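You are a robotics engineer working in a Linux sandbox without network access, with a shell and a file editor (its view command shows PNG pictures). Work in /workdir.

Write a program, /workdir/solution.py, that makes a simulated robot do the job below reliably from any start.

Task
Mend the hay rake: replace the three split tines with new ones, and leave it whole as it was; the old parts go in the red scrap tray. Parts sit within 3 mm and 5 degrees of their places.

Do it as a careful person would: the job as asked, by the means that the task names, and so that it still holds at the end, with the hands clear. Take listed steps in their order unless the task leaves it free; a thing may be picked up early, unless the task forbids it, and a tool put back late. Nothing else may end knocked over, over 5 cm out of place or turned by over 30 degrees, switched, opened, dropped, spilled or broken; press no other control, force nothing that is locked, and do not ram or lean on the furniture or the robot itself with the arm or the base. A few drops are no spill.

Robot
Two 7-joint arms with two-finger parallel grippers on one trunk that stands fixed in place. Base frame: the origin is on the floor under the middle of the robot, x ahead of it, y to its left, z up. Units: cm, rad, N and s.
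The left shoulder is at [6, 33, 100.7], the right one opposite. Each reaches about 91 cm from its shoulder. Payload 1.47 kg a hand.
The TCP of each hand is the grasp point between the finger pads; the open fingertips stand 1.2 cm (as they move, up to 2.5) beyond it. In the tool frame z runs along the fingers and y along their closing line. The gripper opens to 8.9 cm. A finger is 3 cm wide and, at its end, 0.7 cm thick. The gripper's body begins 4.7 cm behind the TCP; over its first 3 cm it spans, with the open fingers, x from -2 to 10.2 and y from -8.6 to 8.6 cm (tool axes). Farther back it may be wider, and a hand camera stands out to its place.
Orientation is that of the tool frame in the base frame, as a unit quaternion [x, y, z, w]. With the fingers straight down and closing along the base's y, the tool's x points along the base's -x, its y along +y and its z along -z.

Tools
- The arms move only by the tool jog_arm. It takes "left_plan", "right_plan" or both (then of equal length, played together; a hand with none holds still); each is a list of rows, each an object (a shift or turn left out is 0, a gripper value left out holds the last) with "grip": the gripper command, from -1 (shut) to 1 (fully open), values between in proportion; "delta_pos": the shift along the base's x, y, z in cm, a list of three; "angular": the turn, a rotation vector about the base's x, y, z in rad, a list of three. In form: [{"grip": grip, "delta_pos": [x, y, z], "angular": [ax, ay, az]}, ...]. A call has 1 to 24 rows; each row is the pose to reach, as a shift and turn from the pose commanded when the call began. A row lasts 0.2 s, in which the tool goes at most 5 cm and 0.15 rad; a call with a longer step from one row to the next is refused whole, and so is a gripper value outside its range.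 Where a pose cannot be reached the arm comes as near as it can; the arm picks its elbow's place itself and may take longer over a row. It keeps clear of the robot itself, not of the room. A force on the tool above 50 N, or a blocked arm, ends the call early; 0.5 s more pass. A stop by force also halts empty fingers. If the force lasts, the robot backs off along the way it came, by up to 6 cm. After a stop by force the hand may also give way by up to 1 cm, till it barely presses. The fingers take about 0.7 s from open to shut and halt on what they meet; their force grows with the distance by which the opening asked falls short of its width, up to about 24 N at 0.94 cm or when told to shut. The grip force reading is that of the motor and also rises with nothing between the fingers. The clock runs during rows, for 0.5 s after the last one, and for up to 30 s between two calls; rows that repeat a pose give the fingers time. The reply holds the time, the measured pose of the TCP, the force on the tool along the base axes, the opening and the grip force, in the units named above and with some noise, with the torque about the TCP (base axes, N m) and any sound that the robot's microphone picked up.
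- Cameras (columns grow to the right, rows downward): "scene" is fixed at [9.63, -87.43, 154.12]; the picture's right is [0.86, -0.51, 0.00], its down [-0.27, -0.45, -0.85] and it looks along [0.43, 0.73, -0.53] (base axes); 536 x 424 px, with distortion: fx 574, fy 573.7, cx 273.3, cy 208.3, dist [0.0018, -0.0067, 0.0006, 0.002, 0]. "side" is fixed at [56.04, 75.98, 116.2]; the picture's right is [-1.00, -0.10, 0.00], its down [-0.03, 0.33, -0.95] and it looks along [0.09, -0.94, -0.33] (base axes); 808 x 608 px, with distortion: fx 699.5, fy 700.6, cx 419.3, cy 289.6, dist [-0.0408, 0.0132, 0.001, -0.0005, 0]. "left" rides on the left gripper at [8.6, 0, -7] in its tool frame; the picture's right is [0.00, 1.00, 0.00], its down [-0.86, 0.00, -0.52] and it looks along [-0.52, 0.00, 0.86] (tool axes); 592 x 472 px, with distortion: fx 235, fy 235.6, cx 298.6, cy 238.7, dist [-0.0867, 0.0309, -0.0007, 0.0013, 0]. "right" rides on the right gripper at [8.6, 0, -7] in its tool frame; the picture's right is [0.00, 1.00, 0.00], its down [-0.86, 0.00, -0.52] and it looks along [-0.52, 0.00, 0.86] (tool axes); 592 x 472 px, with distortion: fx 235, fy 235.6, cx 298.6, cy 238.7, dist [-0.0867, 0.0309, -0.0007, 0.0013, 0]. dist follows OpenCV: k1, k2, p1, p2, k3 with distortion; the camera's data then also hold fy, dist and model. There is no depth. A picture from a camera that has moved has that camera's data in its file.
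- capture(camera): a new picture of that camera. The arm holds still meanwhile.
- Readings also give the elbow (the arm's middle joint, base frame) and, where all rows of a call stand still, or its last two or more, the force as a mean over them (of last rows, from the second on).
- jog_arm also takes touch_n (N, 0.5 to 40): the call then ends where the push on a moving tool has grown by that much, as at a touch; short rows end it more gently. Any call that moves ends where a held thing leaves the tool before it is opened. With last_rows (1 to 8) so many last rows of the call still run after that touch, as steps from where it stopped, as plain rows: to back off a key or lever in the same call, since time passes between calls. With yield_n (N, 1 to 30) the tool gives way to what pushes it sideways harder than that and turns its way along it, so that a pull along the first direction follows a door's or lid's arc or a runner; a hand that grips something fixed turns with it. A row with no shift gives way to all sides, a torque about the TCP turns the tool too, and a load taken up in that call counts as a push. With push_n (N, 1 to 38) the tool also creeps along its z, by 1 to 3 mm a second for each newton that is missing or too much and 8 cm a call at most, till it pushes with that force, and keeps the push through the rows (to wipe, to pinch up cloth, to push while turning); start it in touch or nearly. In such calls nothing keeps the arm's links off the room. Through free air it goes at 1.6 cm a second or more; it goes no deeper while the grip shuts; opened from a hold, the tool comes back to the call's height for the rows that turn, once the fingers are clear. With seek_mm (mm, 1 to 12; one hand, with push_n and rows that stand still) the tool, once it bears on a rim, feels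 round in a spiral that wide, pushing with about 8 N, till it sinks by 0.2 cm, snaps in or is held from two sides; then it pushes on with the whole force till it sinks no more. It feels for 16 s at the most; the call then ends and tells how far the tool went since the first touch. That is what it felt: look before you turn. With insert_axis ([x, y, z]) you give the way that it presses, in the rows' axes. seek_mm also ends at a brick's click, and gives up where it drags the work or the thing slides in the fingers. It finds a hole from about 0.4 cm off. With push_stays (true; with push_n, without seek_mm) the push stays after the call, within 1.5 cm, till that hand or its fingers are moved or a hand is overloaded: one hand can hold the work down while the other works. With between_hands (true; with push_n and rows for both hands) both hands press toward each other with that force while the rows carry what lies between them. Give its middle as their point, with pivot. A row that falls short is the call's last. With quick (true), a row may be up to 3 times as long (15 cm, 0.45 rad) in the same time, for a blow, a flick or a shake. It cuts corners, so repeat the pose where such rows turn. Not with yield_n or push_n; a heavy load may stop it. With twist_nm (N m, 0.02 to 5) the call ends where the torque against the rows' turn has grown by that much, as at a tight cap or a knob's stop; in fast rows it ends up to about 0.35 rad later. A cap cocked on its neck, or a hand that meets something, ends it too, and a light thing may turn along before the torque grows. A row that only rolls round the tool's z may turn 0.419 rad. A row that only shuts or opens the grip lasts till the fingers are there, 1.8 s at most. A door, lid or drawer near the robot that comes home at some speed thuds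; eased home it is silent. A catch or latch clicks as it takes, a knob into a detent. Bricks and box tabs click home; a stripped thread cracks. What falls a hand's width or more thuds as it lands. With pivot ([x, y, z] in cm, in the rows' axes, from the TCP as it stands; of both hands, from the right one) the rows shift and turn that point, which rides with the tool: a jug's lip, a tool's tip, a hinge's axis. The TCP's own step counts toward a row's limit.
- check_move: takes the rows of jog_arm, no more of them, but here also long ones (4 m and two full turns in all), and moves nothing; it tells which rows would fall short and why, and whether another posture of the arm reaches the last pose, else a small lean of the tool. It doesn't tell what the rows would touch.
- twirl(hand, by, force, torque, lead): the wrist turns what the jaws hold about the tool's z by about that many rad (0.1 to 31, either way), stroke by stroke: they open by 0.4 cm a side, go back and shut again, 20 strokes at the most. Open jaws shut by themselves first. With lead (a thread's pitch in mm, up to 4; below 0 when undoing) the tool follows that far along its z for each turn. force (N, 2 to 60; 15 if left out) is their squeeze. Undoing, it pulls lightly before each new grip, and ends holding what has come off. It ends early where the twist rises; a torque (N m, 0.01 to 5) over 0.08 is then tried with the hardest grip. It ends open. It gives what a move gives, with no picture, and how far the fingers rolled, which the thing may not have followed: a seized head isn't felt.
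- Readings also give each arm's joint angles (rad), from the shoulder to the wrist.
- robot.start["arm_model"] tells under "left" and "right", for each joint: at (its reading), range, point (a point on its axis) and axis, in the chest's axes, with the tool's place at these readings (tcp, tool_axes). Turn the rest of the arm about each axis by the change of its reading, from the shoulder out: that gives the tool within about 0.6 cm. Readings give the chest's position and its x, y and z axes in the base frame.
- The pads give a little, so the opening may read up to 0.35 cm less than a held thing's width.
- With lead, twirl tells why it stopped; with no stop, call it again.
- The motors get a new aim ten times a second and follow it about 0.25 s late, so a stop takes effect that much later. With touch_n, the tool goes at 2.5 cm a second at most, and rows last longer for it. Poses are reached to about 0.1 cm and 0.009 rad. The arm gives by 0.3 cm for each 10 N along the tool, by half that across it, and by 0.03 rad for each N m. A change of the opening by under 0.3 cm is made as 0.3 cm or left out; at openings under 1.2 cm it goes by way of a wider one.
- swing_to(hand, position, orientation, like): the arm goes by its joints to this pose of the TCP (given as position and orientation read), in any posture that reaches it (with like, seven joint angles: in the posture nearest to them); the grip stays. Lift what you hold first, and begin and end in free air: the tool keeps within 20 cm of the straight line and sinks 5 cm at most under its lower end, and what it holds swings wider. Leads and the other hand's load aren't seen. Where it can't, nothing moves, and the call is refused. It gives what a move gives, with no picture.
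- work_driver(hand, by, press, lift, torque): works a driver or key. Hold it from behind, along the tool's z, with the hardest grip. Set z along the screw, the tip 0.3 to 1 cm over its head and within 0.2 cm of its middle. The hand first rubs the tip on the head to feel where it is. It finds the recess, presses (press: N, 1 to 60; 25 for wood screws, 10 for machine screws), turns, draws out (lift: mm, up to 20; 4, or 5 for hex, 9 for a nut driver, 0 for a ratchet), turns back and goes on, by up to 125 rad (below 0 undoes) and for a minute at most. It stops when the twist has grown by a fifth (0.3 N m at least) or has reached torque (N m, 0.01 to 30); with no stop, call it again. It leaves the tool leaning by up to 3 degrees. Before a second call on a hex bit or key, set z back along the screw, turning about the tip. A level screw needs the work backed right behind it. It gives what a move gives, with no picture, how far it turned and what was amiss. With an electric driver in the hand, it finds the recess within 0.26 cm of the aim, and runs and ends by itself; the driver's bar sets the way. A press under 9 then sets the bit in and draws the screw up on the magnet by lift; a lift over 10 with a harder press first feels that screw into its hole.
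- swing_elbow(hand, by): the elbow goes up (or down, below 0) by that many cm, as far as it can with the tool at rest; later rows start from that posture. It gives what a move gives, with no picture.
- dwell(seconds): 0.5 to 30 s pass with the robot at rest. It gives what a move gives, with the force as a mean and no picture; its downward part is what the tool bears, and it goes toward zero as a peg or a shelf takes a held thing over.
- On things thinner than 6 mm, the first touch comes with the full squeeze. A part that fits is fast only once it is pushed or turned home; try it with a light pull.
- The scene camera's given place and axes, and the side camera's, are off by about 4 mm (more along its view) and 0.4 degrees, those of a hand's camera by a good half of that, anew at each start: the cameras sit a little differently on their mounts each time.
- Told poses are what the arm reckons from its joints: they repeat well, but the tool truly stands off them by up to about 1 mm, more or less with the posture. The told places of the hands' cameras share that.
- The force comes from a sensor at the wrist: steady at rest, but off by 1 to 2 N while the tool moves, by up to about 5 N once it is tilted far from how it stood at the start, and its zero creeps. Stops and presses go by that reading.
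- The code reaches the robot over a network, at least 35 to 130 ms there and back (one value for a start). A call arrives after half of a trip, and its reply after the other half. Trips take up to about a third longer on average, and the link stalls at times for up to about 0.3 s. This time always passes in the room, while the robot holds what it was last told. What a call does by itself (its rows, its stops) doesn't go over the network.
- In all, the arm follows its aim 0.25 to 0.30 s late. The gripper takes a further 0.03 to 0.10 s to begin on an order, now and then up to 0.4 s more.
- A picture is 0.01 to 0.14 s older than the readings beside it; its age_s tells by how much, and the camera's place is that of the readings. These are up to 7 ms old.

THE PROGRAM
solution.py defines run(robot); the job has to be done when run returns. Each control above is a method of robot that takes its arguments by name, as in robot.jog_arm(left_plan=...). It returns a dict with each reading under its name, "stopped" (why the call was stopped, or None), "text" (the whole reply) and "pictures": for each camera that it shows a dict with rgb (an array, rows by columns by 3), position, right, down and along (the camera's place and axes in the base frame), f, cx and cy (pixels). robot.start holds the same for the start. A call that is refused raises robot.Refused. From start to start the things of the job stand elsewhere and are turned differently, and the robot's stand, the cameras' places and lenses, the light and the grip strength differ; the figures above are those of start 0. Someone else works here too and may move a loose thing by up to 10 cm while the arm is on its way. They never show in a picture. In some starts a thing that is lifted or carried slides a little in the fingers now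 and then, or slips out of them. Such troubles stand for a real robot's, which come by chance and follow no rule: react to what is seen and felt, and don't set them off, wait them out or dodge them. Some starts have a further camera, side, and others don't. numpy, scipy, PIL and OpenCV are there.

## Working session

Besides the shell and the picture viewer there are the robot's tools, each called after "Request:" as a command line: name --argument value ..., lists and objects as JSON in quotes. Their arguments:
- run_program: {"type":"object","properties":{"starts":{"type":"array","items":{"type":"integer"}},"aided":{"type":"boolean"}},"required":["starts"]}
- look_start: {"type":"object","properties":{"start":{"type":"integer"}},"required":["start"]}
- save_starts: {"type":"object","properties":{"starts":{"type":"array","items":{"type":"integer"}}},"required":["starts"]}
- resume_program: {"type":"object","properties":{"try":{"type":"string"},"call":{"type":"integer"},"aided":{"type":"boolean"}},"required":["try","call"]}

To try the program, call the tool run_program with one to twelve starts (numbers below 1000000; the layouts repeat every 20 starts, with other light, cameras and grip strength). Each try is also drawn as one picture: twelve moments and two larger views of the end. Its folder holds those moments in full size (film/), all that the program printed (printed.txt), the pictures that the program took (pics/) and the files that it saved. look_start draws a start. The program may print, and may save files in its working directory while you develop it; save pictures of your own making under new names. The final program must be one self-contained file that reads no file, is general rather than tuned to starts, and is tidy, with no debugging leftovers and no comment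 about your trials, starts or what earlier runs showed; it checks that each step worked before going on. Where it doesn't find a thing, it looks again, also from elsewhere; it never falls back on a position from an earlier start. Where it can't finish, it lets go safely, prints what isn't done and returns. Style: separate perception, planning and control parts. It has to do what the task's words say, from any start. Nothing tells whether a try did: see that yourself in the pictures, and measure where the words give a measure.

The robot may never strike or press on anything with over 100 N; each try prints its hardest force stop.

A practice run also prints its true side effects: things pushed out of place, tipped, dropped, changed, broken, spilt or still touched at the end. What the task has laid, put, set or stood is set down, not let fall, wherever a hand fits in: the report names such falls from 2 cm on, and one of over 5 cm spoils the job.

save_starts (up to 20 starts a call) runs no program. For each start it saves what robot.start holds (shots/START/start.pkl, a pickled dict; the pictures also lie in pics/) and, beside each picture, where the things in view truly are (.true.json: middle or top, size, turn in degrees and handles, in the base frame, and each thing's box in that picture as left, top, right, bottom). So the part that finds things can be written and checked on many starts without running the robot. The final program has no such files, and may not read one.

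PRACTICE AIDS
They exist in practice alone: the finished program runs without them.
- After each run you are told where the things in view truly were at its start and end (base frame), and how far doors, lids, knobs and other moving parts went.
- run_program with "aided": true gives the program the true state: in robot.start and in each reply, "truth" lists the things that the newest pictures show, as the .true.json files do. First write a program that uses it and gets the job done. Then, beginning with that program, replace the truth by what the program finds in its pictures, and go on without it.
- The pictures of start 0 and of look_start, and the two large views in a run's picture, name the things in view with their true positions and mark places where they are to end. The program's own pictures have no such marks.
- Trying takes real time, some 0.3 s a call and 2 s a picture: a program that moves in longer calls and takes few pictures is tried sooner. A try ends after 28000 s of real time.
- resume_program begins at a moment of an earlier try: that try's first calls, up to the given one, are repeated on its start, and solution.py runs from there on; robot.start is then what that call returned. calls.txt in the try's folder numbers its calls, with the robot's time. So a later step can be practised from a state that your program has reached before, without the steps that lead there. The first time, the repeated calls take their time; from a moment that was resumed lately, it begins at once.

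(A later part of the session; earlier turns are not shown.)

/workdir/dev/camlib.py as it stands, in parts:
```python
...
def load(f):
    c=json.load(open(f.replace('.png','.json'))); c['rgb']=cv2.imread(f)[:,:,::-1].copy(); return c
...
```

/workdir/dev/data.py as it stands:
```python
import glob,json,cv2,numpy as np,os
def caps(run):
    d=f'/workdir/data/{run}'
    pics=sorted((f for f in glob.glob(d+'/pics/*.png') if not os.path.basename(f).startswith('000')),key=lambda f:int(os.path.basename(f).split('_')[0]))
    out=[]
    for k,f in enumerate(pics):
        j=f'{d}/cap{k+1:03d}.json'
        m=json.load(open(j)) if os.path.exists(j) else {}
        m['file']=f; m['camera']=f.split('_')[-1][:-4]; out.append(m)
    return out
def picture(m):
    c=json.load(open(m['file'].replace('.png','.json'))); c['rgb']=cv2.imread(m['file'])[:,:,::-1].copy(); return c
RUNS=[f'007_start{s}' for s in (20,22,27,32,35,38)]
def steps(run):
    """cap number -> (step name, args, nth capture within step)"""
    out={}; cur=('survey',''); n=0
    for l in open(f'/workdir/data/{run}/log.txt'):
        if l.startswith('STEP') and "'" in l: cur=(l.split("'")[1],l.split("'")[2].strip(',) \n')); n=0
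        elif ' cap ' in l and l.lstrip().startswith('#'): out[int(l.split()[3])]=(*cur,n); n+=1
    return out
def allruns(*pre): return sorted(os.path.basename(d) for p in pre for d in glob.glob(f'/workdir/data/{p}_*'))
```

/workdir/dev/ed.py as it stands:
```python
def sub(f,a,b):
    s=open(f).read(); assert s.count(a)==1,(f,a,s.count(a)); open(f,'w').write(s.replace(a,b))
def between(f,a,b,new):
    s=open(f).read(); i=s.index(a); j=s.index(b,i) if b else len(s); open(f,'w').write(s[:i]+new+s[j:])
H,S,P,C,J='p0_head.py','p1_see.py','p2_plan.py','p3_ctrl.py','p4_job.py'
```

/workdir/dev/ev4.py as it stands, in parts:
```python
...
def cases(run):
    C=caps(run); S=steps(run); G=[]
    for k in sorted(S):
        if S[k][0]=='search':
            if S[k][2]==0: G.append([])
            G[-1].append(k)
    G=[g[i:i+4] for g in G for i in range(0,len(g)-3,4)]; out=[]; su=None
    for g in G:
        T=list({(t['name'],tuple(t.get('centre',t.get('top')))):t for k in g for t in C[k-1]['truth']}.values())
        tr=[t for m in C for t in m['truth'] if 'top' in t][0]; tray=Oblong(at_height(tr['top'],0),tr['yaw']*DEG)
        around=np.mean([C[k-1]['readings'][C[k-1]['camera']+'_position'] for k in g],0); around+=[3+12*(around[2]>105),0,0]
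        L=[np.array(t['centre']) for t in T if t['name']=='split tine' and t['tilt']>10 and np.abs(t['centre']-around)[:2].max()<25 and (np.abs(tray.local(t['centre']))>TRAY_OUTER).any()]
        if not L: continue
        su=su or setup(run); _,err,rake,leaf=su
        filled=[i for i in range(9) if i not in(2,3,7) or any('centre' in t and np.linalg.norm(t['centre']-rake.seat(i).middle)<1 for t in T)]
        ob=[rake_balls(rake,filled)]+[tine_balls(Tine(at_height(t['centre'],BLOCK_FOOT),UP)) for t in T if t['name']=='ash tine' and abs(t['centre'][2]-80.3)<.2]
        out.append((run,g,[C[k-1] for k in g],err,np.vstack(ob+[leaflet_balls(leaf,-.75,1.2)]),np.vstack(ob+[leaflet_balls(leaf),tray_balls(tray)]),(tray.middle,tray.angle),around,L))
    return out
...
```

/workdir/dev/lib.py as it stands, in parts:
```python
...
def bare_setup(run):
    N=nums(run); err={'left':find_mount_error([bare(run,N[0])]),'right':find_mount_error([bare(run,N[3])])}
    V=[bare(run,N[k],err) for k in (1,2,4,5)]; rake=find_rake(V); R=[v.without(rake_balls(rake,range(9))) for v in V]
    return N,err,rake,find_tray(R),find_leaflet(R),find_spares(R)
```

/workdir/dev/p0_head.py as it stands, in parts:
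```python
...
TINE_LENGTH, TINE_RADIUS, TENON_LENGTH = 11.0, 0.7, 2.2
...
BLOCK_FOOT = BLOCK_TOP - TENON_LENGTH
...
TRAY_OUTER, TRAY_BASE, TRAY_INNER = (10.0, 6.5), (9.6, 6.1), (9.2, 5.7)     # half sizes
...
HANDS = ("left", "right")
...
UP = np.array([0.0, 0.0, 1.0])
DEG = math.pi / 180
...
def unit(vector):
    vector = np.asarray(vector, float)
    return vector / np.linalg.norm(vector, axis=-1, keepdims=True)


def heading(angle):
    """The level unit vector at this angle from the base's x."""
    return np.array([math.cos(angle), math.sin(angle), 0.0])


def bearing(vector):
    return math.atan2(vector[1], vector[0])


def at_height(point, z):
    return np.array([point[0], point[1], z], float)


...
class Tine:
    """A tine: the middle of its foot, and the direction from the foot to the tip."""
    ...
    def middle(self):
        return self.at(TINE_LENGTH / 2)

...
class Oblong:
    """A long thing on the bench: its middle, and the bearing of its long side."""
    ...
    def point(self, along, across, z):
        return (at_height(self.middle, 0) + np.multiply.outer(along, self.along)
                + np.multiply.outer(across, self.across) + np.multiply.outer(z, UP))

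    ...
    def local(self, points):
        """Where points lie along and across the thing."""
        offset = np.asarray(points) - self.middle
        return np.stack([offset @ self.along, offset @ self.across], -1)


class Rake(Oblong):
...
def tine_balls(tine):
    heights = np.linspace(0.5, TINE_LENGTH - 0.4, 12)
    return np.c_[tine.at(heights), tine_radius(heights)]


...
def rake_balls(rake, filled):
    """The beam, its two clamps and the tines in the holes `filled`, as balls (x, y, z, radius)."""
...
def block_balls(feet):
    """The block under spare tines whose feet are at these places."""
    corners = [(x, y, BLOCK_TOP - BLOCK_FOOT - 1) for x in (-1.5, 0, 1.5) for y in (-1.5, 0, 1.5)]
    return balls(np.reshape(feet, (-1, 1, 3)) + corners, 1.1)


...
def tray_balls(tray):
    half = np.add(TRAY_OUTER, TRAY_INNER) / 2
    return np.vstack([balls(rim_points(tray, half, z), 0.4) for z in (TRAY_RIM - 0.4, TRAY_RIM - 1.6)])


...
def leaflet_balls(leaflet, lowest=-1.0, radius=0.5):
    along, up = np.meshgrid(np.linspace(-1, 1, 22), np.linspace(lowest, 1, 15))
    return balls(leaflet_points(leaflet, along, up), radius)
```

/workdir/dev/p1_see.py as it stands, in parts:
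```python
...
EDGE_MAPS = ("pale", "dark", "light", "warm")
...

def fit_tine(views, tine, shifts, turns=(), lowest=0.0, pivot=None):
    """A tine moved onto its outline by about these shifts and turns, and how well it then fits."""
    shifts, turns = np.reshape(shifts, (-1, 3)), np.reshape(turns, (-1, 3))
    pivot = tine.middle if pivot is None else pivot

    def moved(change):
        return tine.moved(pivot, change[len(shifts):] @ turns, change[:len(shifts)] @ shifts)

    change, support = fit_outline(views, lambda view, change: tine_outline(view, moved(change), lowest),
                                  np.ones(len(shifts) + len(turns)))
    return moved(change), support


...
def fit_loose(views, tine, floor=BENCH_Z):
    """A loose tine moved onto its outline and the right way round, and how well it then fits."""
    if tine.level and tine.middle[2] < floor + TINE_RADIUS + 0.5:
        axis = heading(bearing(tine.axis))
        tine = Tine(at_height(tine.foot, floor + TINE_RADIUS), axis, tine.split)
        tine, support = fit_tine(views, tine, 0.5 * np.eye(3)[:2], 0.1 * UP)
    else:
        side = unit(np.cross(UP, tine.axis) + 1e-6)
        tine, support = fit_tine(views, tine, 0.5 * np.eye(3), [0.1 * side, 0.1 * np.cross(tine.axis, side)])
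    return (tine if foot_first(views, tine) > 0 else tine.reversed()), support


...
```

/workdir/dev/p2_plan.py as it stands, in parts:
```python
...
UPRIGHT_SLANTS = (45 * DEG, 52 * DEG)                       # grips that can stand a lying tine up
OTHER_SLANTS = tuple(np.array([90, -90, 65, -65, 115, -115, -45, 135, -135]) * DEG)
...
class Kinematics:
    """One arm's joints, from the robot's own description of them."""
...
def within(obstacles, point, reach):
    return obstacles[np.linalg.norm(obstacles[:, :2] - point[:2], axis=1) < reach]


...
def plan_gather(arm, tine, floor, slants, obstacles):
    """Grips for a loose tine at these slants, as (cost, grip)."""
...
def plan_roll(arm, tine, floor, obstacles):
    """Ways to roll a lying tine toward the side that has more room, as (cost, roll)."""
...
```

```bash
cd /workdir/dev && export OMP_NUM_THREADS=1 OPENBLAS_NUM_THREADS=1 && cat ev3.py | head -40; cat > /tmp/e.py <<'EOF'
from ed import *
sub(S,"""                                  np.ones(len(shifts) + len(turns)))
""","""                                  np.ones(len(shifts) + len(turns)), names=EDGE_MAPS + ("grey",) * tine.split)
""")
EOF
PYTHONPATH=. python /tmp/e.py; python ev4.py | sed 's/_start/ /' | cut -c1-130
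```

```text
from lib import *
from multiprocessing import Pool
cv2.setNumThreads(1)
def one(run):
    C=caps(run); S=steps(run); err={}; out=[]
    for m in C:
        if m['camera'] not in err: err[m['camera']]=find_mount_error([mk(m)])
    for k in S:
        if S[k][0]!='insert' or S[k][2]!=0: continue
        m=C[k-1]; v=mk(m,err)
        t=min([t for t in m['truth'] if 'ash' in t['name']],key=lambda t:np.linalg.norm(t['centre']-v.pose.point))
        if np.linalg.norm(t['centre']-v.pose.point)>7 or t['tilt']>1: continue
        true=v.pose.to_tool(Tine(np.array(t['centre'])-5.5*UP,UP)).centred(); pv=true.at((PAD_MIDDLE-true.foot)@true.axis); row=[]
        for sw,sl in ((0,0),(4,0),(-4,0),(10,0),(-10,0),(0,1.5)):
            f=find_held(v,true.moved(pv,[0,sw*DEG,0],sl*true.axis))
            row.append(np.nan if f is None else np.cross(true.axis,f.foot-true.foot)[1])
        out.append((slant_of(true)/DEG,*row))
    return out
if __name__=='__main__':
    O=np.array([o for r in Pool(2).map(one,allruns('009','010','011'),1) for o in r])
    for lo,hi in ((-10,6),(6,30),(30,60)):
        A=O[(O[:,0]>lo)&(O[:,0]<=hi),1:]; print(lo,hi,len(A),'nan',np.isnan(A).sum(0),'med',np.nanmedian(np.abs(A),0),'90%',np.nanpercentile(np.abs(A),90,0),'max',np.nanmax(np.abs(A),0))
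011 81 81 d=[2] [[40, 12, 75]] found [0.2, 40.1] cand [(0, 0.89, 0.99)]
011 81 92 d=[3] [[39, 10, 75]] found [0.1, 38.3] cand [(0, 0.88, 0.94)]
011 82 17 d=[19] [[60, -1, 75]] found [0.1, 5.5] cand [(1, 0.8, 0.78), (2, 0.62, 0.7), (3, 0.61, 0.74), (4, 0.61, 0.78), (5, 0.6, 
011 82 21 d=[4] [[60, -1, 75]] found [0.1] cand [(1, 0.75, 0.86)]
011 82 34 d=[15] [[62, -5, 75]] found [0.6] cand [(2, 0.76, 0.74), (4, 0.54, 0.69)]
011 82 38 d=[1] [[62, -5, 75]] found [0.1] cand [(2, 0.72, 0.89)]
011 82 42 d=[19] [[62, -5, 75]] found [10.7] cand []
011 82 46 d=[29] [[62, -5, 75]] found [] cand [(7, 0.76, 0.59)]
011 83 25 d=[17] [[56, 1, 75]] found [0.3] cand [(2, 0.85, 0.83), (5, 0.51, 0.74)]
011 83 29 d=[7] [[56, 1, 75]] found [0.2] cand [(3, 0.85, 0.94)]
011 83 35 d=[16] [[59, 1, 75]] found [0.1] cand [(2, 0.82, 0.88)]
011 83 39 d=[0] [[59, 1, 75]] found [0.2] cand [(2, 0.84, 0.91)]
011 85 10 d=[13] [[68, -8, 75]] found [] cand [(0, 0.62, 0.64)]
011 85 14 d=[9] [[68, -8, 75]] found [] cand [(0, 0.63, 0.63)]
011 85 18 d=[13] [[68, -8, 75]] found [] cand [(0, 0.61, 0.65)]
011 85 22 d=[14] [[68, -8, 75]] found [10.9] cand []
011 85 26 d=[5] [[68, -8, 75]] found [0.2] cand [(0, 0.71, 0.85)]
011 85 43 d=[17] [[70, 5, 75]] found [0.2, 62.8] cand [(2, 0.65, 0.77)]
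011 85 47 d=[3] [[70, 5, 75]] found [0.1] cand [(1, 0.65, 0.78)]
011 85 51 d=[25] [[70, 5, 75]] found [0.2] cand [(1, 0.68, 0.73), (7, 0.46, 0.44)]
011 85 55 d=[14] [[70, 5, 75]] found [0.5, 23.1] cand [(3, 0.59, 0.74)]
011 85 59 d=[18] [[70, 5, 75]] found [0.2] cand [(1, 0.72, 0.84)]
011 85 63 d=[3] [[70, 5, 75]] found [0.1, 23.7] cand [(2, 0.62, 0.82)]
011 85 84 d=[6] [[56, 16, 75]] found [0.3, 36.4] cand [(2, 0.72, 0.84)]
011 85 95 d=[3] [[56, 16, 75]] found [0.1] cand [(1, 0.8, 0.94)]
011 86 10 d=[13] [[61, -10, 75]] found [0.2] cand [(0, 0.78, 0.79), (2, 0.58, 0.75), (3, 0.52, 0.72)]
011 86 14 d=[2] [[61, -10, 75]] found [0.1] cand [(0, 0.88, 0.82)]
011 86 27 d=[6] [[69, -17, 78]] found [0.5] cand [(1, 0.67, 0.81)]
011 86 31 d=[12] [[69, -17, 78]] found [0.5] cand [(1, 0.68, 0.81), (2, 0.59, 0.87), (3, 0.49, 0.87), (4, 0.48, 0.86), (7, 0.47, 0
011 86 35 d=[2] [[69, -17, 78]] found [0.5] cand [(1, 0.71, 0.8)]
011 86 63 d=[10] [[66, 5, 75]] found [0.2] cand [(2, 0.89, 0.75)]
011 86 67 d=[2] [[66, 5, 75]] found [0.1] cand [(2, 0.87, 0.78)]
011 87 10 d=[12] [[74, -32, 75]] found [0.1] cand [(0, 0.84, 0.8)]
011 87 14 d=[22] [[74, -32, 75]] found [0.2, 22.4] cand [(0, 0.84, 0.8)]
011 87 18 d=[2] [[74, -32, 75]] found [0.1] cand [(0, 0.86, 0.81)]
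011 87 31 d=[14] [[60, -17, 76]] found [0.5] cand [(1, 0.81, 0.77), (2, 0.7, 0.7)]
011 87 35 d=[6] [[60, -17, 76]] found [0.4] cand [(1, 0.83, 0.85)]
011 87 52 d=[6] [[65, -6, 75]] found [0.1, 30.7] cand [(2, 0.67, 0.93)]
011 87 56 d=[3] [[65, -6, 75]] found [0.2] cand [(2, 0.73, 0.97)]
011 87 76 d=[11] [[65, -6, 75]] found [8.5, 0.1] cand [(2, 0.56, 0.8)]
011 87 83 d=[24] [[65, -6, 75]] found [27.0, 20.2] cand []
011 87 90 d=[20] [[65, -6, 75]] found [] cand [(4, 0.54, 0.6), (7, 0.44, 0.66)]
011 89 50 d=[4] [[51, 17, 77]] found [0.1] cand [(0, 0.66, 0.84)]
011 89 61 d=[3] [[37, -15, 75]] found [0.1] cand [(1, 0.84, 0.97)]
011 90 50 d=[3] [[44, 7, 75]] found [0.1] cand [(2, 0.75, 0.91)]
013 101 22 d=[19] [[67, -3, 75]] found [0.2] cand [(2, 0.75, 0.78), (3, 0.62, 0.83)]
013 101 26 d=[8] [[67, -3, 75]] found [0.3] cand [(2, 0.76, 0.8)]
013 101 30 d=[2] [[67, -3, 75]] found [0.2] cand [(2, 0.77, 0.76)]
013 101 34 d=[19] [[67, -3, 75]] found [0.2] cand [(2, 0.75, 0.8), (3, 0.62, 0.84)]
013 101 38 d=[11] [[67, -3, 75]] found [0.1] cand [(2, 0.77, 0.77), (5, 0.42, 0.72)]
013 101 42 d=[3] [[67, -3, 75]] found [0.3] cand [(2, 0.79, 0.81)]
013 101 48 d=[17] [[66, -4, 75]] found [0.7] cand [(2, 0.78, 0.69), (3, 0.58, 0.78)]
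013 101 52 d=[1] [[66, -4, 75]] found [0.1] cand [(2, 0.78, 0.84)]
013 101 60 d=[17] [[66, -4, 75]] found [0.6] cand [(2, 0.78, 0.83), (3, 0.54, 0.73)]
013 101 64 d=[11] [[66, -4, 75]] found [24.3] cand [(2, 0.82, 0.59)]
013 101 68 d=[3] [[66, -4, 75]] found [0.2, 36.7] cand [(2, 0.8, 0.84)]
013 104 26 d=[6] [[53, 8, 75]] found [0.1] cand [(2, 0.76, 0.76)]
013 108 26 d=[3] [[50, 5, 75]] found [0.0] cand [(2, 0.88, 0.91)]
013 113 26 d=[16] [[41, 22, 75]] found [0.1] cand [(1, 0.82, 0.92)]
013 113 30 d=[4] [[41, 22, 75]] found [0.2] cand [(0, 0.77, 0.9)]
013 113 55 d=[3] [[40, -7, 75]] found [0.1] cand [(2, 0.82, 0.96)]
013 113 65 d=[5] [[38, -8, 75]] found [0.1] cand [(1, 0.86, 0.96)]
013 115 22 d=[19] [[63, 7, 75]] found [0.3] cand [(2, 0.76, 0.82), (3, 0.71, 0.83)]
013 115 26 d=[8] [[63, 7, 75]] found [0.2] cand [(2, 0.75, 0.88)]
013 115 30 d=[3] [[63, 7, 75]] found [0.2] cand [(2, 0.79, 0.87)]
013 115 36 d=[16] [[62, 5, 75]] found [0.3] cand [(2, 0.77, 0.86), (4, 0.6, 0.79), (5, 0.59, 0.86), (6, 0.54, 0.77), (7, 0.52, 0.7
013 115 40 d=[0] [[62, 5, 75]] found [0.2] cand [(2, 0.79, 0.88)]
013 117 22 d=[20] [[67, 0, 75]] found [0.3] cand [(2, 0.82, 0.9), (3, 0.72, 0.9), (4, 0.72, 0.9), (5, 0.71, 0.95), (6, 0.7, 0.88),
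013 117 26 d=[7] [[67, 0, 75]] found [0.0] cand [(2, 0.86, 0.96), (7, 0.38, 0.76)]
```

```bash
cd /workdir/dev && export OMP_NUM_THREADS=1 OPENBLAS_NUM_THREADS=1 && cat > /tmp/e.py <<'EOF'
from ed import *
sub(S,"""np.ones(len(shifts) + len(turns)), names=EDGE_MAPS + ("grey",) * tine.split)""","""np.ones(len(shifts) + len(turns)), names=names)""")
sub(S,"def fit_tine(views, tine, shifts, turns=(), lowest=0.0, pivot=None):","def fit_tine(views, tine, shifts, turns=(), lowest=0.0, pivot=None, names=EDGE_MAPS):")
between(S,"    if tine.level and tine.middle[2] < floor","    return (tine if foot_first",'''    if tine.level and tine.middle[2] < floor + TINE_RADIUS + 0.5:
        tine = Tine(at_height(tine.foot, floor + TINE_RADIUS), heading(bearing(tine.axis)), tine.split)
        shifts, turns = 0.5 * np.eye(3)[:2], 0.1 * UP
    else:
        side = unit(np.cross(UP, tine.axis) + 1e-6)
        shifts, turns = 0.5 * np.eye(3), [0.1 * side, 0.1 * np.cross(tine.axis, side)]
    tine, support = fit_tine(views, tine, shifts, turns, names=EDGE_MAPS + ("grey",) * tine.split)
''')
EOF
cat ed.py; PYTHONPATH=. python /tmp/e.py; grep -n "def fit_loose" -A14 p1_see.py
cat > t35.py <<'EOF'
from lib import *
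from multiprocessing import Pool
cv2.setNumThreads(1)
def one(l):
    run=[r for r in allruns('009','011','012','013','014') if int(r.split('start')[1])%20==l][-1]
    N,err,rake,tray,leaf,sp=bare_setup(run)
    return [(o.middle,o.angle) for o in (rake,tray,leaf)]+[[s.foot for s in sp]]
def drops(run):
    C=caps(run); out=[]
    tr=[t for m in C for t in m['truth'] if 'top' in t][0]; tray=Oblong(at_height(tr['top'],0),tr['yaw']*DEG)
    for m in C:
        for t in m['truth']:
            if t['name']=='ash tine' and t['tilt']>10 and t['centre'][2]<79.5 and all(np.linalg.norm(np.subtract(t['centre'],o[0]))>5 for o in out): out.append((t['centre'],t['yaw'],t['tilt']))
    return [(int(run.split('start')[1])%20,*o) for o in out]
if __name__=='__main__':
    L=Pool(2).map(one,range(20),1); pickle.dump(L,open('/tmp/lay.pkl','wb'))
    for i,l in enumerate(L): print(i,l[0][0][:2].round(),l[2][0][:2].round(),round(l[2][1]/DEG),l[3][0][:2].round())
    D=[d for r in allruns('009','010','011','012','013') for d in drops(r)]; pickle.dump(D,open('/tmp/drops.pkl','wb'))
    for l,c,y,t in D: print(l,np.round(c).astype(int),'rake',Oblong(*L[l][0]).local(c).round().astype(int),'leaf',Oblong(*L[l][2]).local(c).round().astype(int),end=' | ')
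EOF
python t35.py
```

```text
def sub(f,a,b):
    s=open(f).read(); assert s.count(a)==1,(f,a,s.count(a)); open(f,'w').write(s.replace(a,b))
def between(f,a,b,new):
    s=open(f).read(); i=s.index(a); j=s.index(b,i) if b else len(s); open(f,'w').write(s[:i]+new+s[j:])
H,S,P,C,J='p0_head.py','p1_see.py','p2_plan.py','p3_ctrl.py','p4_job.py'
371:def fit_loose(views, tine, floor=BENCH_Z):
372-    """A loose tine moved onto its outline and the right way round, and how well it then fits."""
373-    if tine.level and tine.middle[2] < floor + TINE_RADIUS + 0.5:
374-        tine = Tine(at_height(tine.foot, floor + TINE_RADIUS), heading(bearing(tine.axis)), tine.split)
375-        shifts, turns = 0.5 * np.eye(3)[:2], 0.1 * UP
376-    else:
377-        side = unit(np.cross(UP, tine.axis) + 1e-6)
378-        shifts, turns = 0.5 * np.eye(3), [0.1 * side, 0.1 * np.cross(tine.axis, side)]
379-    tine, support = fit_tine(views, tine, shifts, turns, names=EDGE_MAPS + ("grey",) * tine.split)
380-    return (tine if foot_first(views, tine) > 0 else tine.reversed()), support
381-
382-
383-def with_tine_maps(view, split, bench):
384-    """The view with more maps: "tine", "like" (it has a tine's colour) and "ridge" (it is also thin).
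385-
0 [61. -3.] [89.  2.] 83 [81. 17.]
1 [52.  9.] [76.  1.] 78 [67. 43.]
2 [50.  9.] [71.  5.] 94 [64. 37.]
3 [49. 15.] [73.  2.] 95 [66. 35.]
4 [45.  2.] [68.  1.] 81 [56. 31.]
5 [49. 11.] [72. -1.] 79 [61. 36.]
6 [49.  6.] [74. -0.] 81 [56. 35.]
7 [51. -0.] [73.  8.] 67 [62. 30.]
8 [43. -1.] [72. -4.] 89 [62. 21.]
9 [48.  6.] [71.  7.] 102 [56. 35.]
10 [56.  8.] [84. -0.] 95 [69. 29.]
11 [44.  3.] [64. 15.] 90 [51. 31.]Traceback (most recent call last):
  File "/workdir/dev/t35.py", line 17, in <module>
    for i,l in enumerate(L): print(i,l[0][0][:2].round(),l[2][0][:2].round(),round(l[2][1]/DEG),l[3][0][:2].round())
                                                                                                ~~~~^^^
IndexError: list index out of range
```

```bash
cd /workdir/dev && export OMP_NUM_THREADS=1 OPENBLAS_NUM_THREADS=1 && cat > t36.py <<'EOF'
from t35 import *
L=pickle.load(open('/tmp/lay.pkl','rb'))
for i,l in enumerate(L):
    run=[r for r in allruns('007','009','010','011','012','013') if int(r.split('start')[1])%20==i][-1]
    n=len(l[3]); l[3]=[at_height(c,BLOCK_FOOT) for c in {tuple(t['centre']) for m in caps(run)[:6] for t in m['truth'] if t['name']=='ash tine' and abs(t['centre'][2]-80.3)<.2}]
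    print(i,l[0][0][:2].round(),l[2][0][:2].round(),round(l[2][1]/DEG),np.mean(l[3],0)[:2].round(),n,len(l[3]))
pickle.dump(L,open('/workdir/dev/lay.pkl','wb'))
D=[d for r in allruns('009','010','011','012','013') for d in drops(r)]; pickle.dump(D,open('/workdir/dev/drops.pkl','wb'))
for l,c,y,t in D: print(l,np.round(c).astype(int).tolist(),'r',int(Oblong(*L[l][0]).local(c)[1]),'l',Oblong(*L[l][2]).local(c).round().astype(int).tolist(),end=' | ')
EOF
python t36.py; grep -h "spare?" ../data/012_start92/log.txt | head
```

```text
0 [61. -3.] [89.  2.] 83 [80. 17.] 2 3
1 [52.  9.] [76.  1.] 78 [69. 38.] 4 3
2 [50.  9.] [71.  5.] 94 [63. 42.] 4 3
3 [49. 15.] [73.  2.] 95 [67. 40.] 3 3
4 [45.  2.] [68.  1.] 81 [55. 36.] 3 3
5 [49. 11.] [72. -1.] 79 [59. 40.] 3 3
6 [49.  6.] [74. -0.] 81 [59. 31.] 3 3
7 [51. -0.] [73.  8.] 67 [62. 25.] 3 3
8 [43. -1.] [72. -4.] 89 [64. 16.] 3 3
9 [48.  6.] [71.  7.] 102 [58. 40.] 3 3
10 [56.  8.] [84. -0.] 95 [71. 24.] 3 3
11 [44.  3.] [64. 15.] 90 [51. 36.] 3 3
12 [49.  3.] [72. 13.] 90 [59. 30.] 0 3
13 [51. 14.] [76. 14.] 84 [62. 41.] 3 3
14 [44.  7.] [69.  8.] 105 [54. 24.] 3 3
15 [44. 17.] [68. 30.] 87 [52. 50.] 2 3
16 [46.  3.] [71.  7.] 92 [60. 28.] 0 3
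17 [52.  9.] [73. 21.] 83 [59. 40.] 3 3
18 [48.  3.] [71. 13.] 81 [51. 39.] 3 3
19 [61. -1.] [87.  7.] 81 [73. 30.] 3 3
3 [59, 10, 75] r 9 l [9, -13] | 11 [53, 2, 75] r 8 l [-13, -11] | 11 [61, 15, 75] r 18 l [0, -3] | 13 [59, 22, 75] r 7 l [6, -18] | 0 [53, 16, 75] r -10 l [9, -38] | 0 [66, 0, 75] r 4 l [-5, -23] | 4 [50, 48, 75] r 3 l [44, -25] | 4 [51, 23, 76] r 5 l [19, -20] | 4 [54, 1, 75] r 9 l [-2, -13] | 4 [69, 12, 75] r 23 l [11, -1] | 8 [72, 24, 75] r 28 l [28, 0] | 8 [50, 16, 77] r 5 l [19, -23] | 8 [58, 24, 75] r 14 l [27, -15] | 12 [66, 29, 75] r 15 l [15, -5] | 12 [52, 22, 77] r 2 l [9, -19] | 12 [44, 26, 75] r -6 l [13, -28] | 1 [47, 17, 76] r -5 l [10, -32] | 1 [39, 10, 75] r -12 l [1, -38] | 1 [59, 17, 75] r 6 l [12, -20] | 1 [66, 2, 75] r 15 l [-1, -10] | 2 [24, 40, 1] r -22 l [38, -44] | 2 [58, 4, 75] r 7 l [-1, -13] | 2 [60, 10, 75] r 9 l [6, -11] | 3 [54, 34, 77] r 5 l [33, -15] | 3 [74, 38, 75] r 25 l [36, 5] | 3 [37, 8, 75] r -12 l [9, -35] | 3 [56, 30, 75] r 7 l [29, -14] | 5 [70, 8, 75] r 21 l [8, -3] | 5 [39, 8, 75] r -9 l [2, -34] | 6 [66, 36, 75] r 17 l [35, -14] | 6 [67, -9, 75] r 17 l [-9, -6] | 6 [60, 7, 75] r 10 l [5, -16] | 7 [58, -1, 75] r 7 l [-14, -10] | 7 [39, 1, 75] r -12 l [-20, -29] | 7 [62, 13, 76] r 9 l [0, -12] | 9 [35, 19, 75] r -11 l [19, -33] | 9 [59, 40, 78] r 13 l [35, -5] | 9 [35, 5, 75] r -12 l [6, -36] | 9 [70, 9, 75] r 21 l [3, -1] | 10 [61, 25, 77] r 5 l [27, -21] | 10 [44, 7, 75] r -11 l [11, -39] | 10 [64, -1, 75] r 7 l [1, -20] | 0 [89, 13, 75] r 25 l [11, -2] | 0 [68, 13, 77] r 5 l [8, -23] | 0 [49, -2, 75] r -12 l [-9, -39] | 11 [48, 23, 76] r 5 l [8, -16] | 11 [33, -5, 75] r -12 l [-20, -31] | 11 [48, 10, 76] r 4 l [-5, -16] | 11 [63, -5, 75] r 18 l [-19, -1] | 11 [32, 2, 75] r -12 l [-13, -32] | 12 [68, 30, 75]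 r 17 l [16, -4] | 12 [37, 3, 75] r -12 l [-10, -35] | 12 [65, -10, 75] r 16 l [-23, -7] | 12 [58, 29, 78] r 7 l [16, -14] | 14 [54, 12, 75] r 9 l [8, -14] | 14 [32, -18, 75] r -14 l [-16, -43] | 15 [54, 18, 75] r 9 l [-13, -14] | 15 [60, 24, 75] r 16 l [-7, -8] | 16 [49, 20, 78] r 3 l [14, -21] | 16 [32, 2, 75] r -14 l [-3, -40] | 16 [69, -5, 75] r 23 l [-12, -2] | 16 [51, 2, 75] r 5 l [-4, -20] | 18 [39, 30, 75] r -11 l [12, -34] | 18 [44, 37, 75] r -7 l [19, -30] | 18 [36, 5, 75] r -11 l [-14, -33] | 18 [40, 2, 75] r -7 l [-16, -28] | 19 [69, 18, 76] r 6 l [8, -20] | 19 [54, -6, 75] r -7 l [-18, -31] | 19 [49, 0, 75] r -12 l [-13, -37] | 19 [84, 8, 75] r 21 l [0, -4] | 1 [58, 37, 75] r 3 l [32, -25] | 1 [39, 3, 75] r -12 l [-6, -37] | 1 [81, 44, 75] r 26 l [44, -4] | 1 [71, 27, 75] r 17 l [24, -11] | 4 [54, 25, 75] r 8 l [21, -17] | 4 [55, 2, 75] r 9 l [-2, -13] | 4 [56, 20, 75] r 10 l [16, -15] | 8 [37, 0, 75] r -6 l [3, -36] | 8 [50, 1, 75] r 6 l [5, -22] | 8 [48, -11, 77] r 5 l [-8, -24] | 13 [72, 12, 75] r 20 l [-2, -4] | 13 [59, 34, 76] r 7 l [17, -19] | 13 [40, 14, 75] r -11 l [-3, -37] | 15 [52, 36, 75] r 9 l [6, -17] | 15 [64, 20, 75] r 20 l [-9, -4] | 15 [50, 47, 78] r 7 l [16, -19] | 15 [33, -4, 75] r -12 l [-36, -34] | 17 [46, 36, 75] r -3 l [12, -28] | 17 [72, 24, 75] r 21 l [4, -1] | 17 [71, 11, 75] r 19 l [-10, -1] | spare? 0.82 0.85 [59.92 34.83 74.8 ]
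spare? 0.82 0.96 [57.2  25.19 74.8 ]
spare? 0.73 0.77 [58.46 29.97 74.8 ]
spare? 0.58 0.06 [46.32 -5.09 74.8 ]
spare? 0.53 0.42 [47.5   2.07 74.8 ]
spare? 0.52 0.43 [47.92 12.45 74.8 ]
spare? 0.51 0.36 [47.83 10.17 74.8 ]
spare? 0.51 0.5 [32.93 36.17 74.8 ]
spare? 0.5 0.58 [ 46.64 -15.79  74.8 ]
spare? 0.5 0.28 [47.82 23.95 74.8 ]
```

```bash
cd /workdir/dev && export OMP_NUM_THREADS=1 OPENBLAS_NUM_THREADS=1 && cat > t37.py <<'EOF'
from lib import *
from multiprocessing import Pool
st=pickle.load(open('/workdir/shots/0/start.pkl','rb')); A=[Kinematics(st,h) for h in HANDS]
L=pickle.load(open('lay.pkl','rb')); D=pickle.load(open('drops.pkl','rb'))
def world(l):
    rake,tray,leaf=Rake(*L[l][0]),Oblong(*L[l][1]),Oblong(*L[l][2])
    return rake,tray,leaf,np.vstack([rake_balls(rake,[0,1,3,4,5,6,7,8]),tray_balls(tray),leaflet_balls(leaf),block_balls(L[l][3]),tine_balls(Tine(L[l][3][0],UP))])
def sample(i):
    r=np.random.default_rng(i); l=i%20; rake,tray,leaf,ob=world(l)
    while True:
        k,c,_,_=D[r.integers(len(D))]
        if abs(c[2]-74.7)>.3: continue
        p=rake.point(*(Oblong(*L[k][0]).local(c)+r.normal(0,3,2)),74.7); ax=heading(r.uniform(0,6.3)); lo=leaf.local(p)
        if abs(lo[0])<21 and lo[1]>-2.5:
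            a=r.normal(0,.25)*r.integers(2); ax=heading(leaf.angle+a+math.pi*r.integers(2)); p=leaf.point(lo[0],-.5-5.2*abs(math.sin(a)),74.7)
        t=Tine(p-5.5*ax,ax)
        if (np.abs(tray.local(p))>TRAY_OUTER).any() and (np.linalg.norm(tine_balls(t)[:,None,:3]-ob[:,:3],axis=2)-ob[:,3]).min()>.15 and p[0]>29: return l,t
def one(i):
    l,t=sample(i); rake,tray,leaf,ob=world(l); ob=within(ob,t.middle,35); c=[math.inf]*3
    for j,f in enumerate((lambda a:plan_gather(a,t,74,UPRIGHT_SLANTS,ob),lambda a:plan_gather(a,t,74,OTHER_SLANTS,ob),lambda a:plan_roll(a,t,74,ob))):
        for a in A:
            c[j]=min([c[j]]+[x for x,_ in f(a)])
            if c[j]<4: return i,l,t.middle,t.axis,c
    return i,l,t.middle,t.axis,c
if __name__=='__main__':
    O=Pool(2).map(one,range(400) if len(sys.argv)<2 else eval(sys.argv[1]),1)
    print('upright',sum(o[4][0]<4 for o in O),'other',sum(o[4][1]<4 for o in O),'roll',sum(o[4][2]<4 for o in O),'hard',sum(4<=min(o[4])<99 for o in O),'none',sum(min(o[4])>99 for o in O))
    for i,l,m,a,c in O:
        if min(c)>=4: print(i,l,m[:2].round(),a[:2].round(1),'r',Oblong(*L[l][0]).local(m).round(),'l',Oblong(*L[l][2]).local(m).round(),np.round(c,1))
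EOF
time python t37.py
```

```text
upright 164 other 165 roll 21 hard 23 none 27
8 8 [61. 21.] [-0.9  0.4] r [22. 17.] l [ 24. -12.] [inf inf inf]
10 10 [75. 17.] [0.6 0.8] r [ 8. 19.] l [18. -8.] [inf  5. inf]
20 0 [88. -4.] [0.1 1. ] r [ 1. 27.] l [-6. -1.] [inf inf inf]
30 10 [76. 22.] [-0.8 -0.6] r [13. 21.] l [23. -6.] [inf inf inf]
35 15 [68. 32.] [-0. -1.] r [13. 25.] l [ 2. -1.] [inf inf inf]
40 0 [78. 21.] [0.9 0.4] r [25. 15.] l [ 17. -13.] [inf inf inf]
65 5 [47. 35.] [-0.8 -0.6] r [24. -3.] l [ 30. -31.] [inf 4.3 inf]
79 19 [85.  6.] [ 0.2 -1. ] r [ 9. 23.] l [-1. -2.] [inf inf inf]
81 1 [55. 15.] [-0.8 -0.6] r [6. 2.] l [  9. -24.] [inf 6.7 inf]
101 1 [75. -2.] [0.3 1. ] r [-8. 24.] l [-3. -1.] [inf inf 7.5]
111 11 [64. 20.] [-0. -1.] r [16. 21.] l [ 6. -0.] [inf inf 4.3]
119 19 [81.  4.] [0.6 0.8] r [ 6. 19.] l [-4. -6.] [inf  7. inf]
120 0 [82. 27.] [-0.6 -0.8] r [32. 18.] l [ 24. -11.] [inf inf inf]
126 6 [75.  6.] [-0.2 -1. ] r [-1. 25.] l [ 7. -0.] [inf inf 5.3]
140 0 [68.  2.] [0.2 1. ] r [5. 6.] l [ -3. -21.] [inf  5. inf]
155 15 [68. 41.] [-0. -1.] r [22. 26.] l [11. -1.] [inf inf  5.]
159 19 [92. 31.] [-0.3  1. ] r [34. 28.] l [25.  1.] [inf inf inf]
160 0 [64.  2.] [-0.6 -0.8] r [5. 2.] l [ -4. -26.] [inf inf inf]
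164 4 [58. 32.] [0.5 0.8] r [30. 12.] l [ 28. -15.] [inf inf inf]
166 6 [61. 28.] [0.1 1. ] r [22. 13.] l [ 26. -17.] [inf inf inf]
167 7 [72.  8.] [-0.4 -0.9] r [10. 21.] l [-0. -1.] [inf inf inf]
179 19 [81. 11.] [0.7 0.7] r [13. 19.] l [ 3. -7.] [inf 4.3 inf]
192 12 [59. 30.] [0.8 0.6] r [28.  9.] l [ 16. -12.] [inf inf inf]
199 19 [ 81. -13.] [-0.  1.] r [-10.  21.] l [-20.  -3.] [inf inf inf]
200 0 [68.  3.] [0.4 0.9] r [7. 6.] l [ -1. -21.] [inf inf inf]
206 6 [73. -2.] [-0.2 -1. ] r [-10.  23.] l [-2. -1.] [inf inf 5.1]
207 7 [71.  5.] [0.4 0.9] r [ 7. 20.] l [-3. -0.] [inf inf inf]
210 10 [82. 30.] [-0.7 -0.7] r [21. 27.] l [30.  0.] [inf inf inf]
216 16 [69. 24.] [ 0.2 -1. ] r [21. 23.] l [17. -1.] [inf 4.3 inf]
237 17 [58. 39.] [ 0.3 -1. ] r [30.  7.] l [ 16. -18.] [inf inf inf]
259 19 [69.  9.] [-0.5 -0.9] r [10.  7.] l [ -1. -19.] [inf inf inf]
260 0 [74. 16.] [0.8 0.5] r [20. 11.] l [ 12. -17.] [inf 5.  4.2]
273 13 [63. 41.] [ 0.7 -0.7] r [27. 12.] l [ 26. -16.] [inf inf inf]
277 17 [71. 14.] [0.3 1. ] r [ 5. 19.] l [-7. -1.] [inf 4.2 inf]
280 0 [81.  2.] [ 0.1 -1. ] r [ 7. 19.] l [-1. -9.] [inf 5.7 inf]
285 5 [51. 20.] [1.  0.3] r [10.  2.] l [ 17. -24.] [inf inf inf]
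286 6 [75.  6.] [-0.2 -1. ] r [-1. 26.] l [ 7. -0.] [inf inf 5.3]
290 10 [79. 32.] [-0.9 -0.4] r [23. 25.] l [32. -2.] [inf 4.6 inf]
299 19 [82. 18.] [-0.2 -1. ] r [20. 19.] l [10. -7.] [inf inf inf]
301 1 [74. -7.] [-0.2 -1. ] r [-14.  24.] l [-8. -1.] [inf inf 4.2]
314 14 [53. 27.] [-0.1  1. ] r [19. 10.] l [ 23. -11.] [inf inf inf]
319 19 [81.  6.] [-0.4 -0.9] r [ 8. 19.] l [-2. -6.] [inf inf inf]
320 0 [74. 13.] [-0.6 -0.8] r [17. 12.] l [  9. -16.] [inf  4. inf]
323 3 [64. 43.] [-0. -1.] r [28. 15.] l [42. -5.] [inf inf 4.9]
347 7 [50.  0.] [0.4 0.9] r [ 0. -1.] l [-16. -18.] [inf inf inf]
352 12 [71. 21.] [0. 1.] r [20. 21.] l [ 8. -0.] [inf inf 4.2]
353 13 [63. 41.] [-0.1 -1. ] r [27. 12.] l [ 25. -16.] [inf inf inf]
377 17 [79. 46.] [0.2 1. ] r [35. 29.] l [26.  3.] [inf 7.2 4.5]
380 0 [83. 23.] [ 0.9 -0.4] r [27. 20.] l [20. -9.] [inf inf inf]
383 3 [78. 36.] [ 0.2 -1. ] r [21. 29.] l [34.  8.] [inf 4.1 inf]
real	1m46.115s
user	3m18.186s
sys	0m0.131s
```

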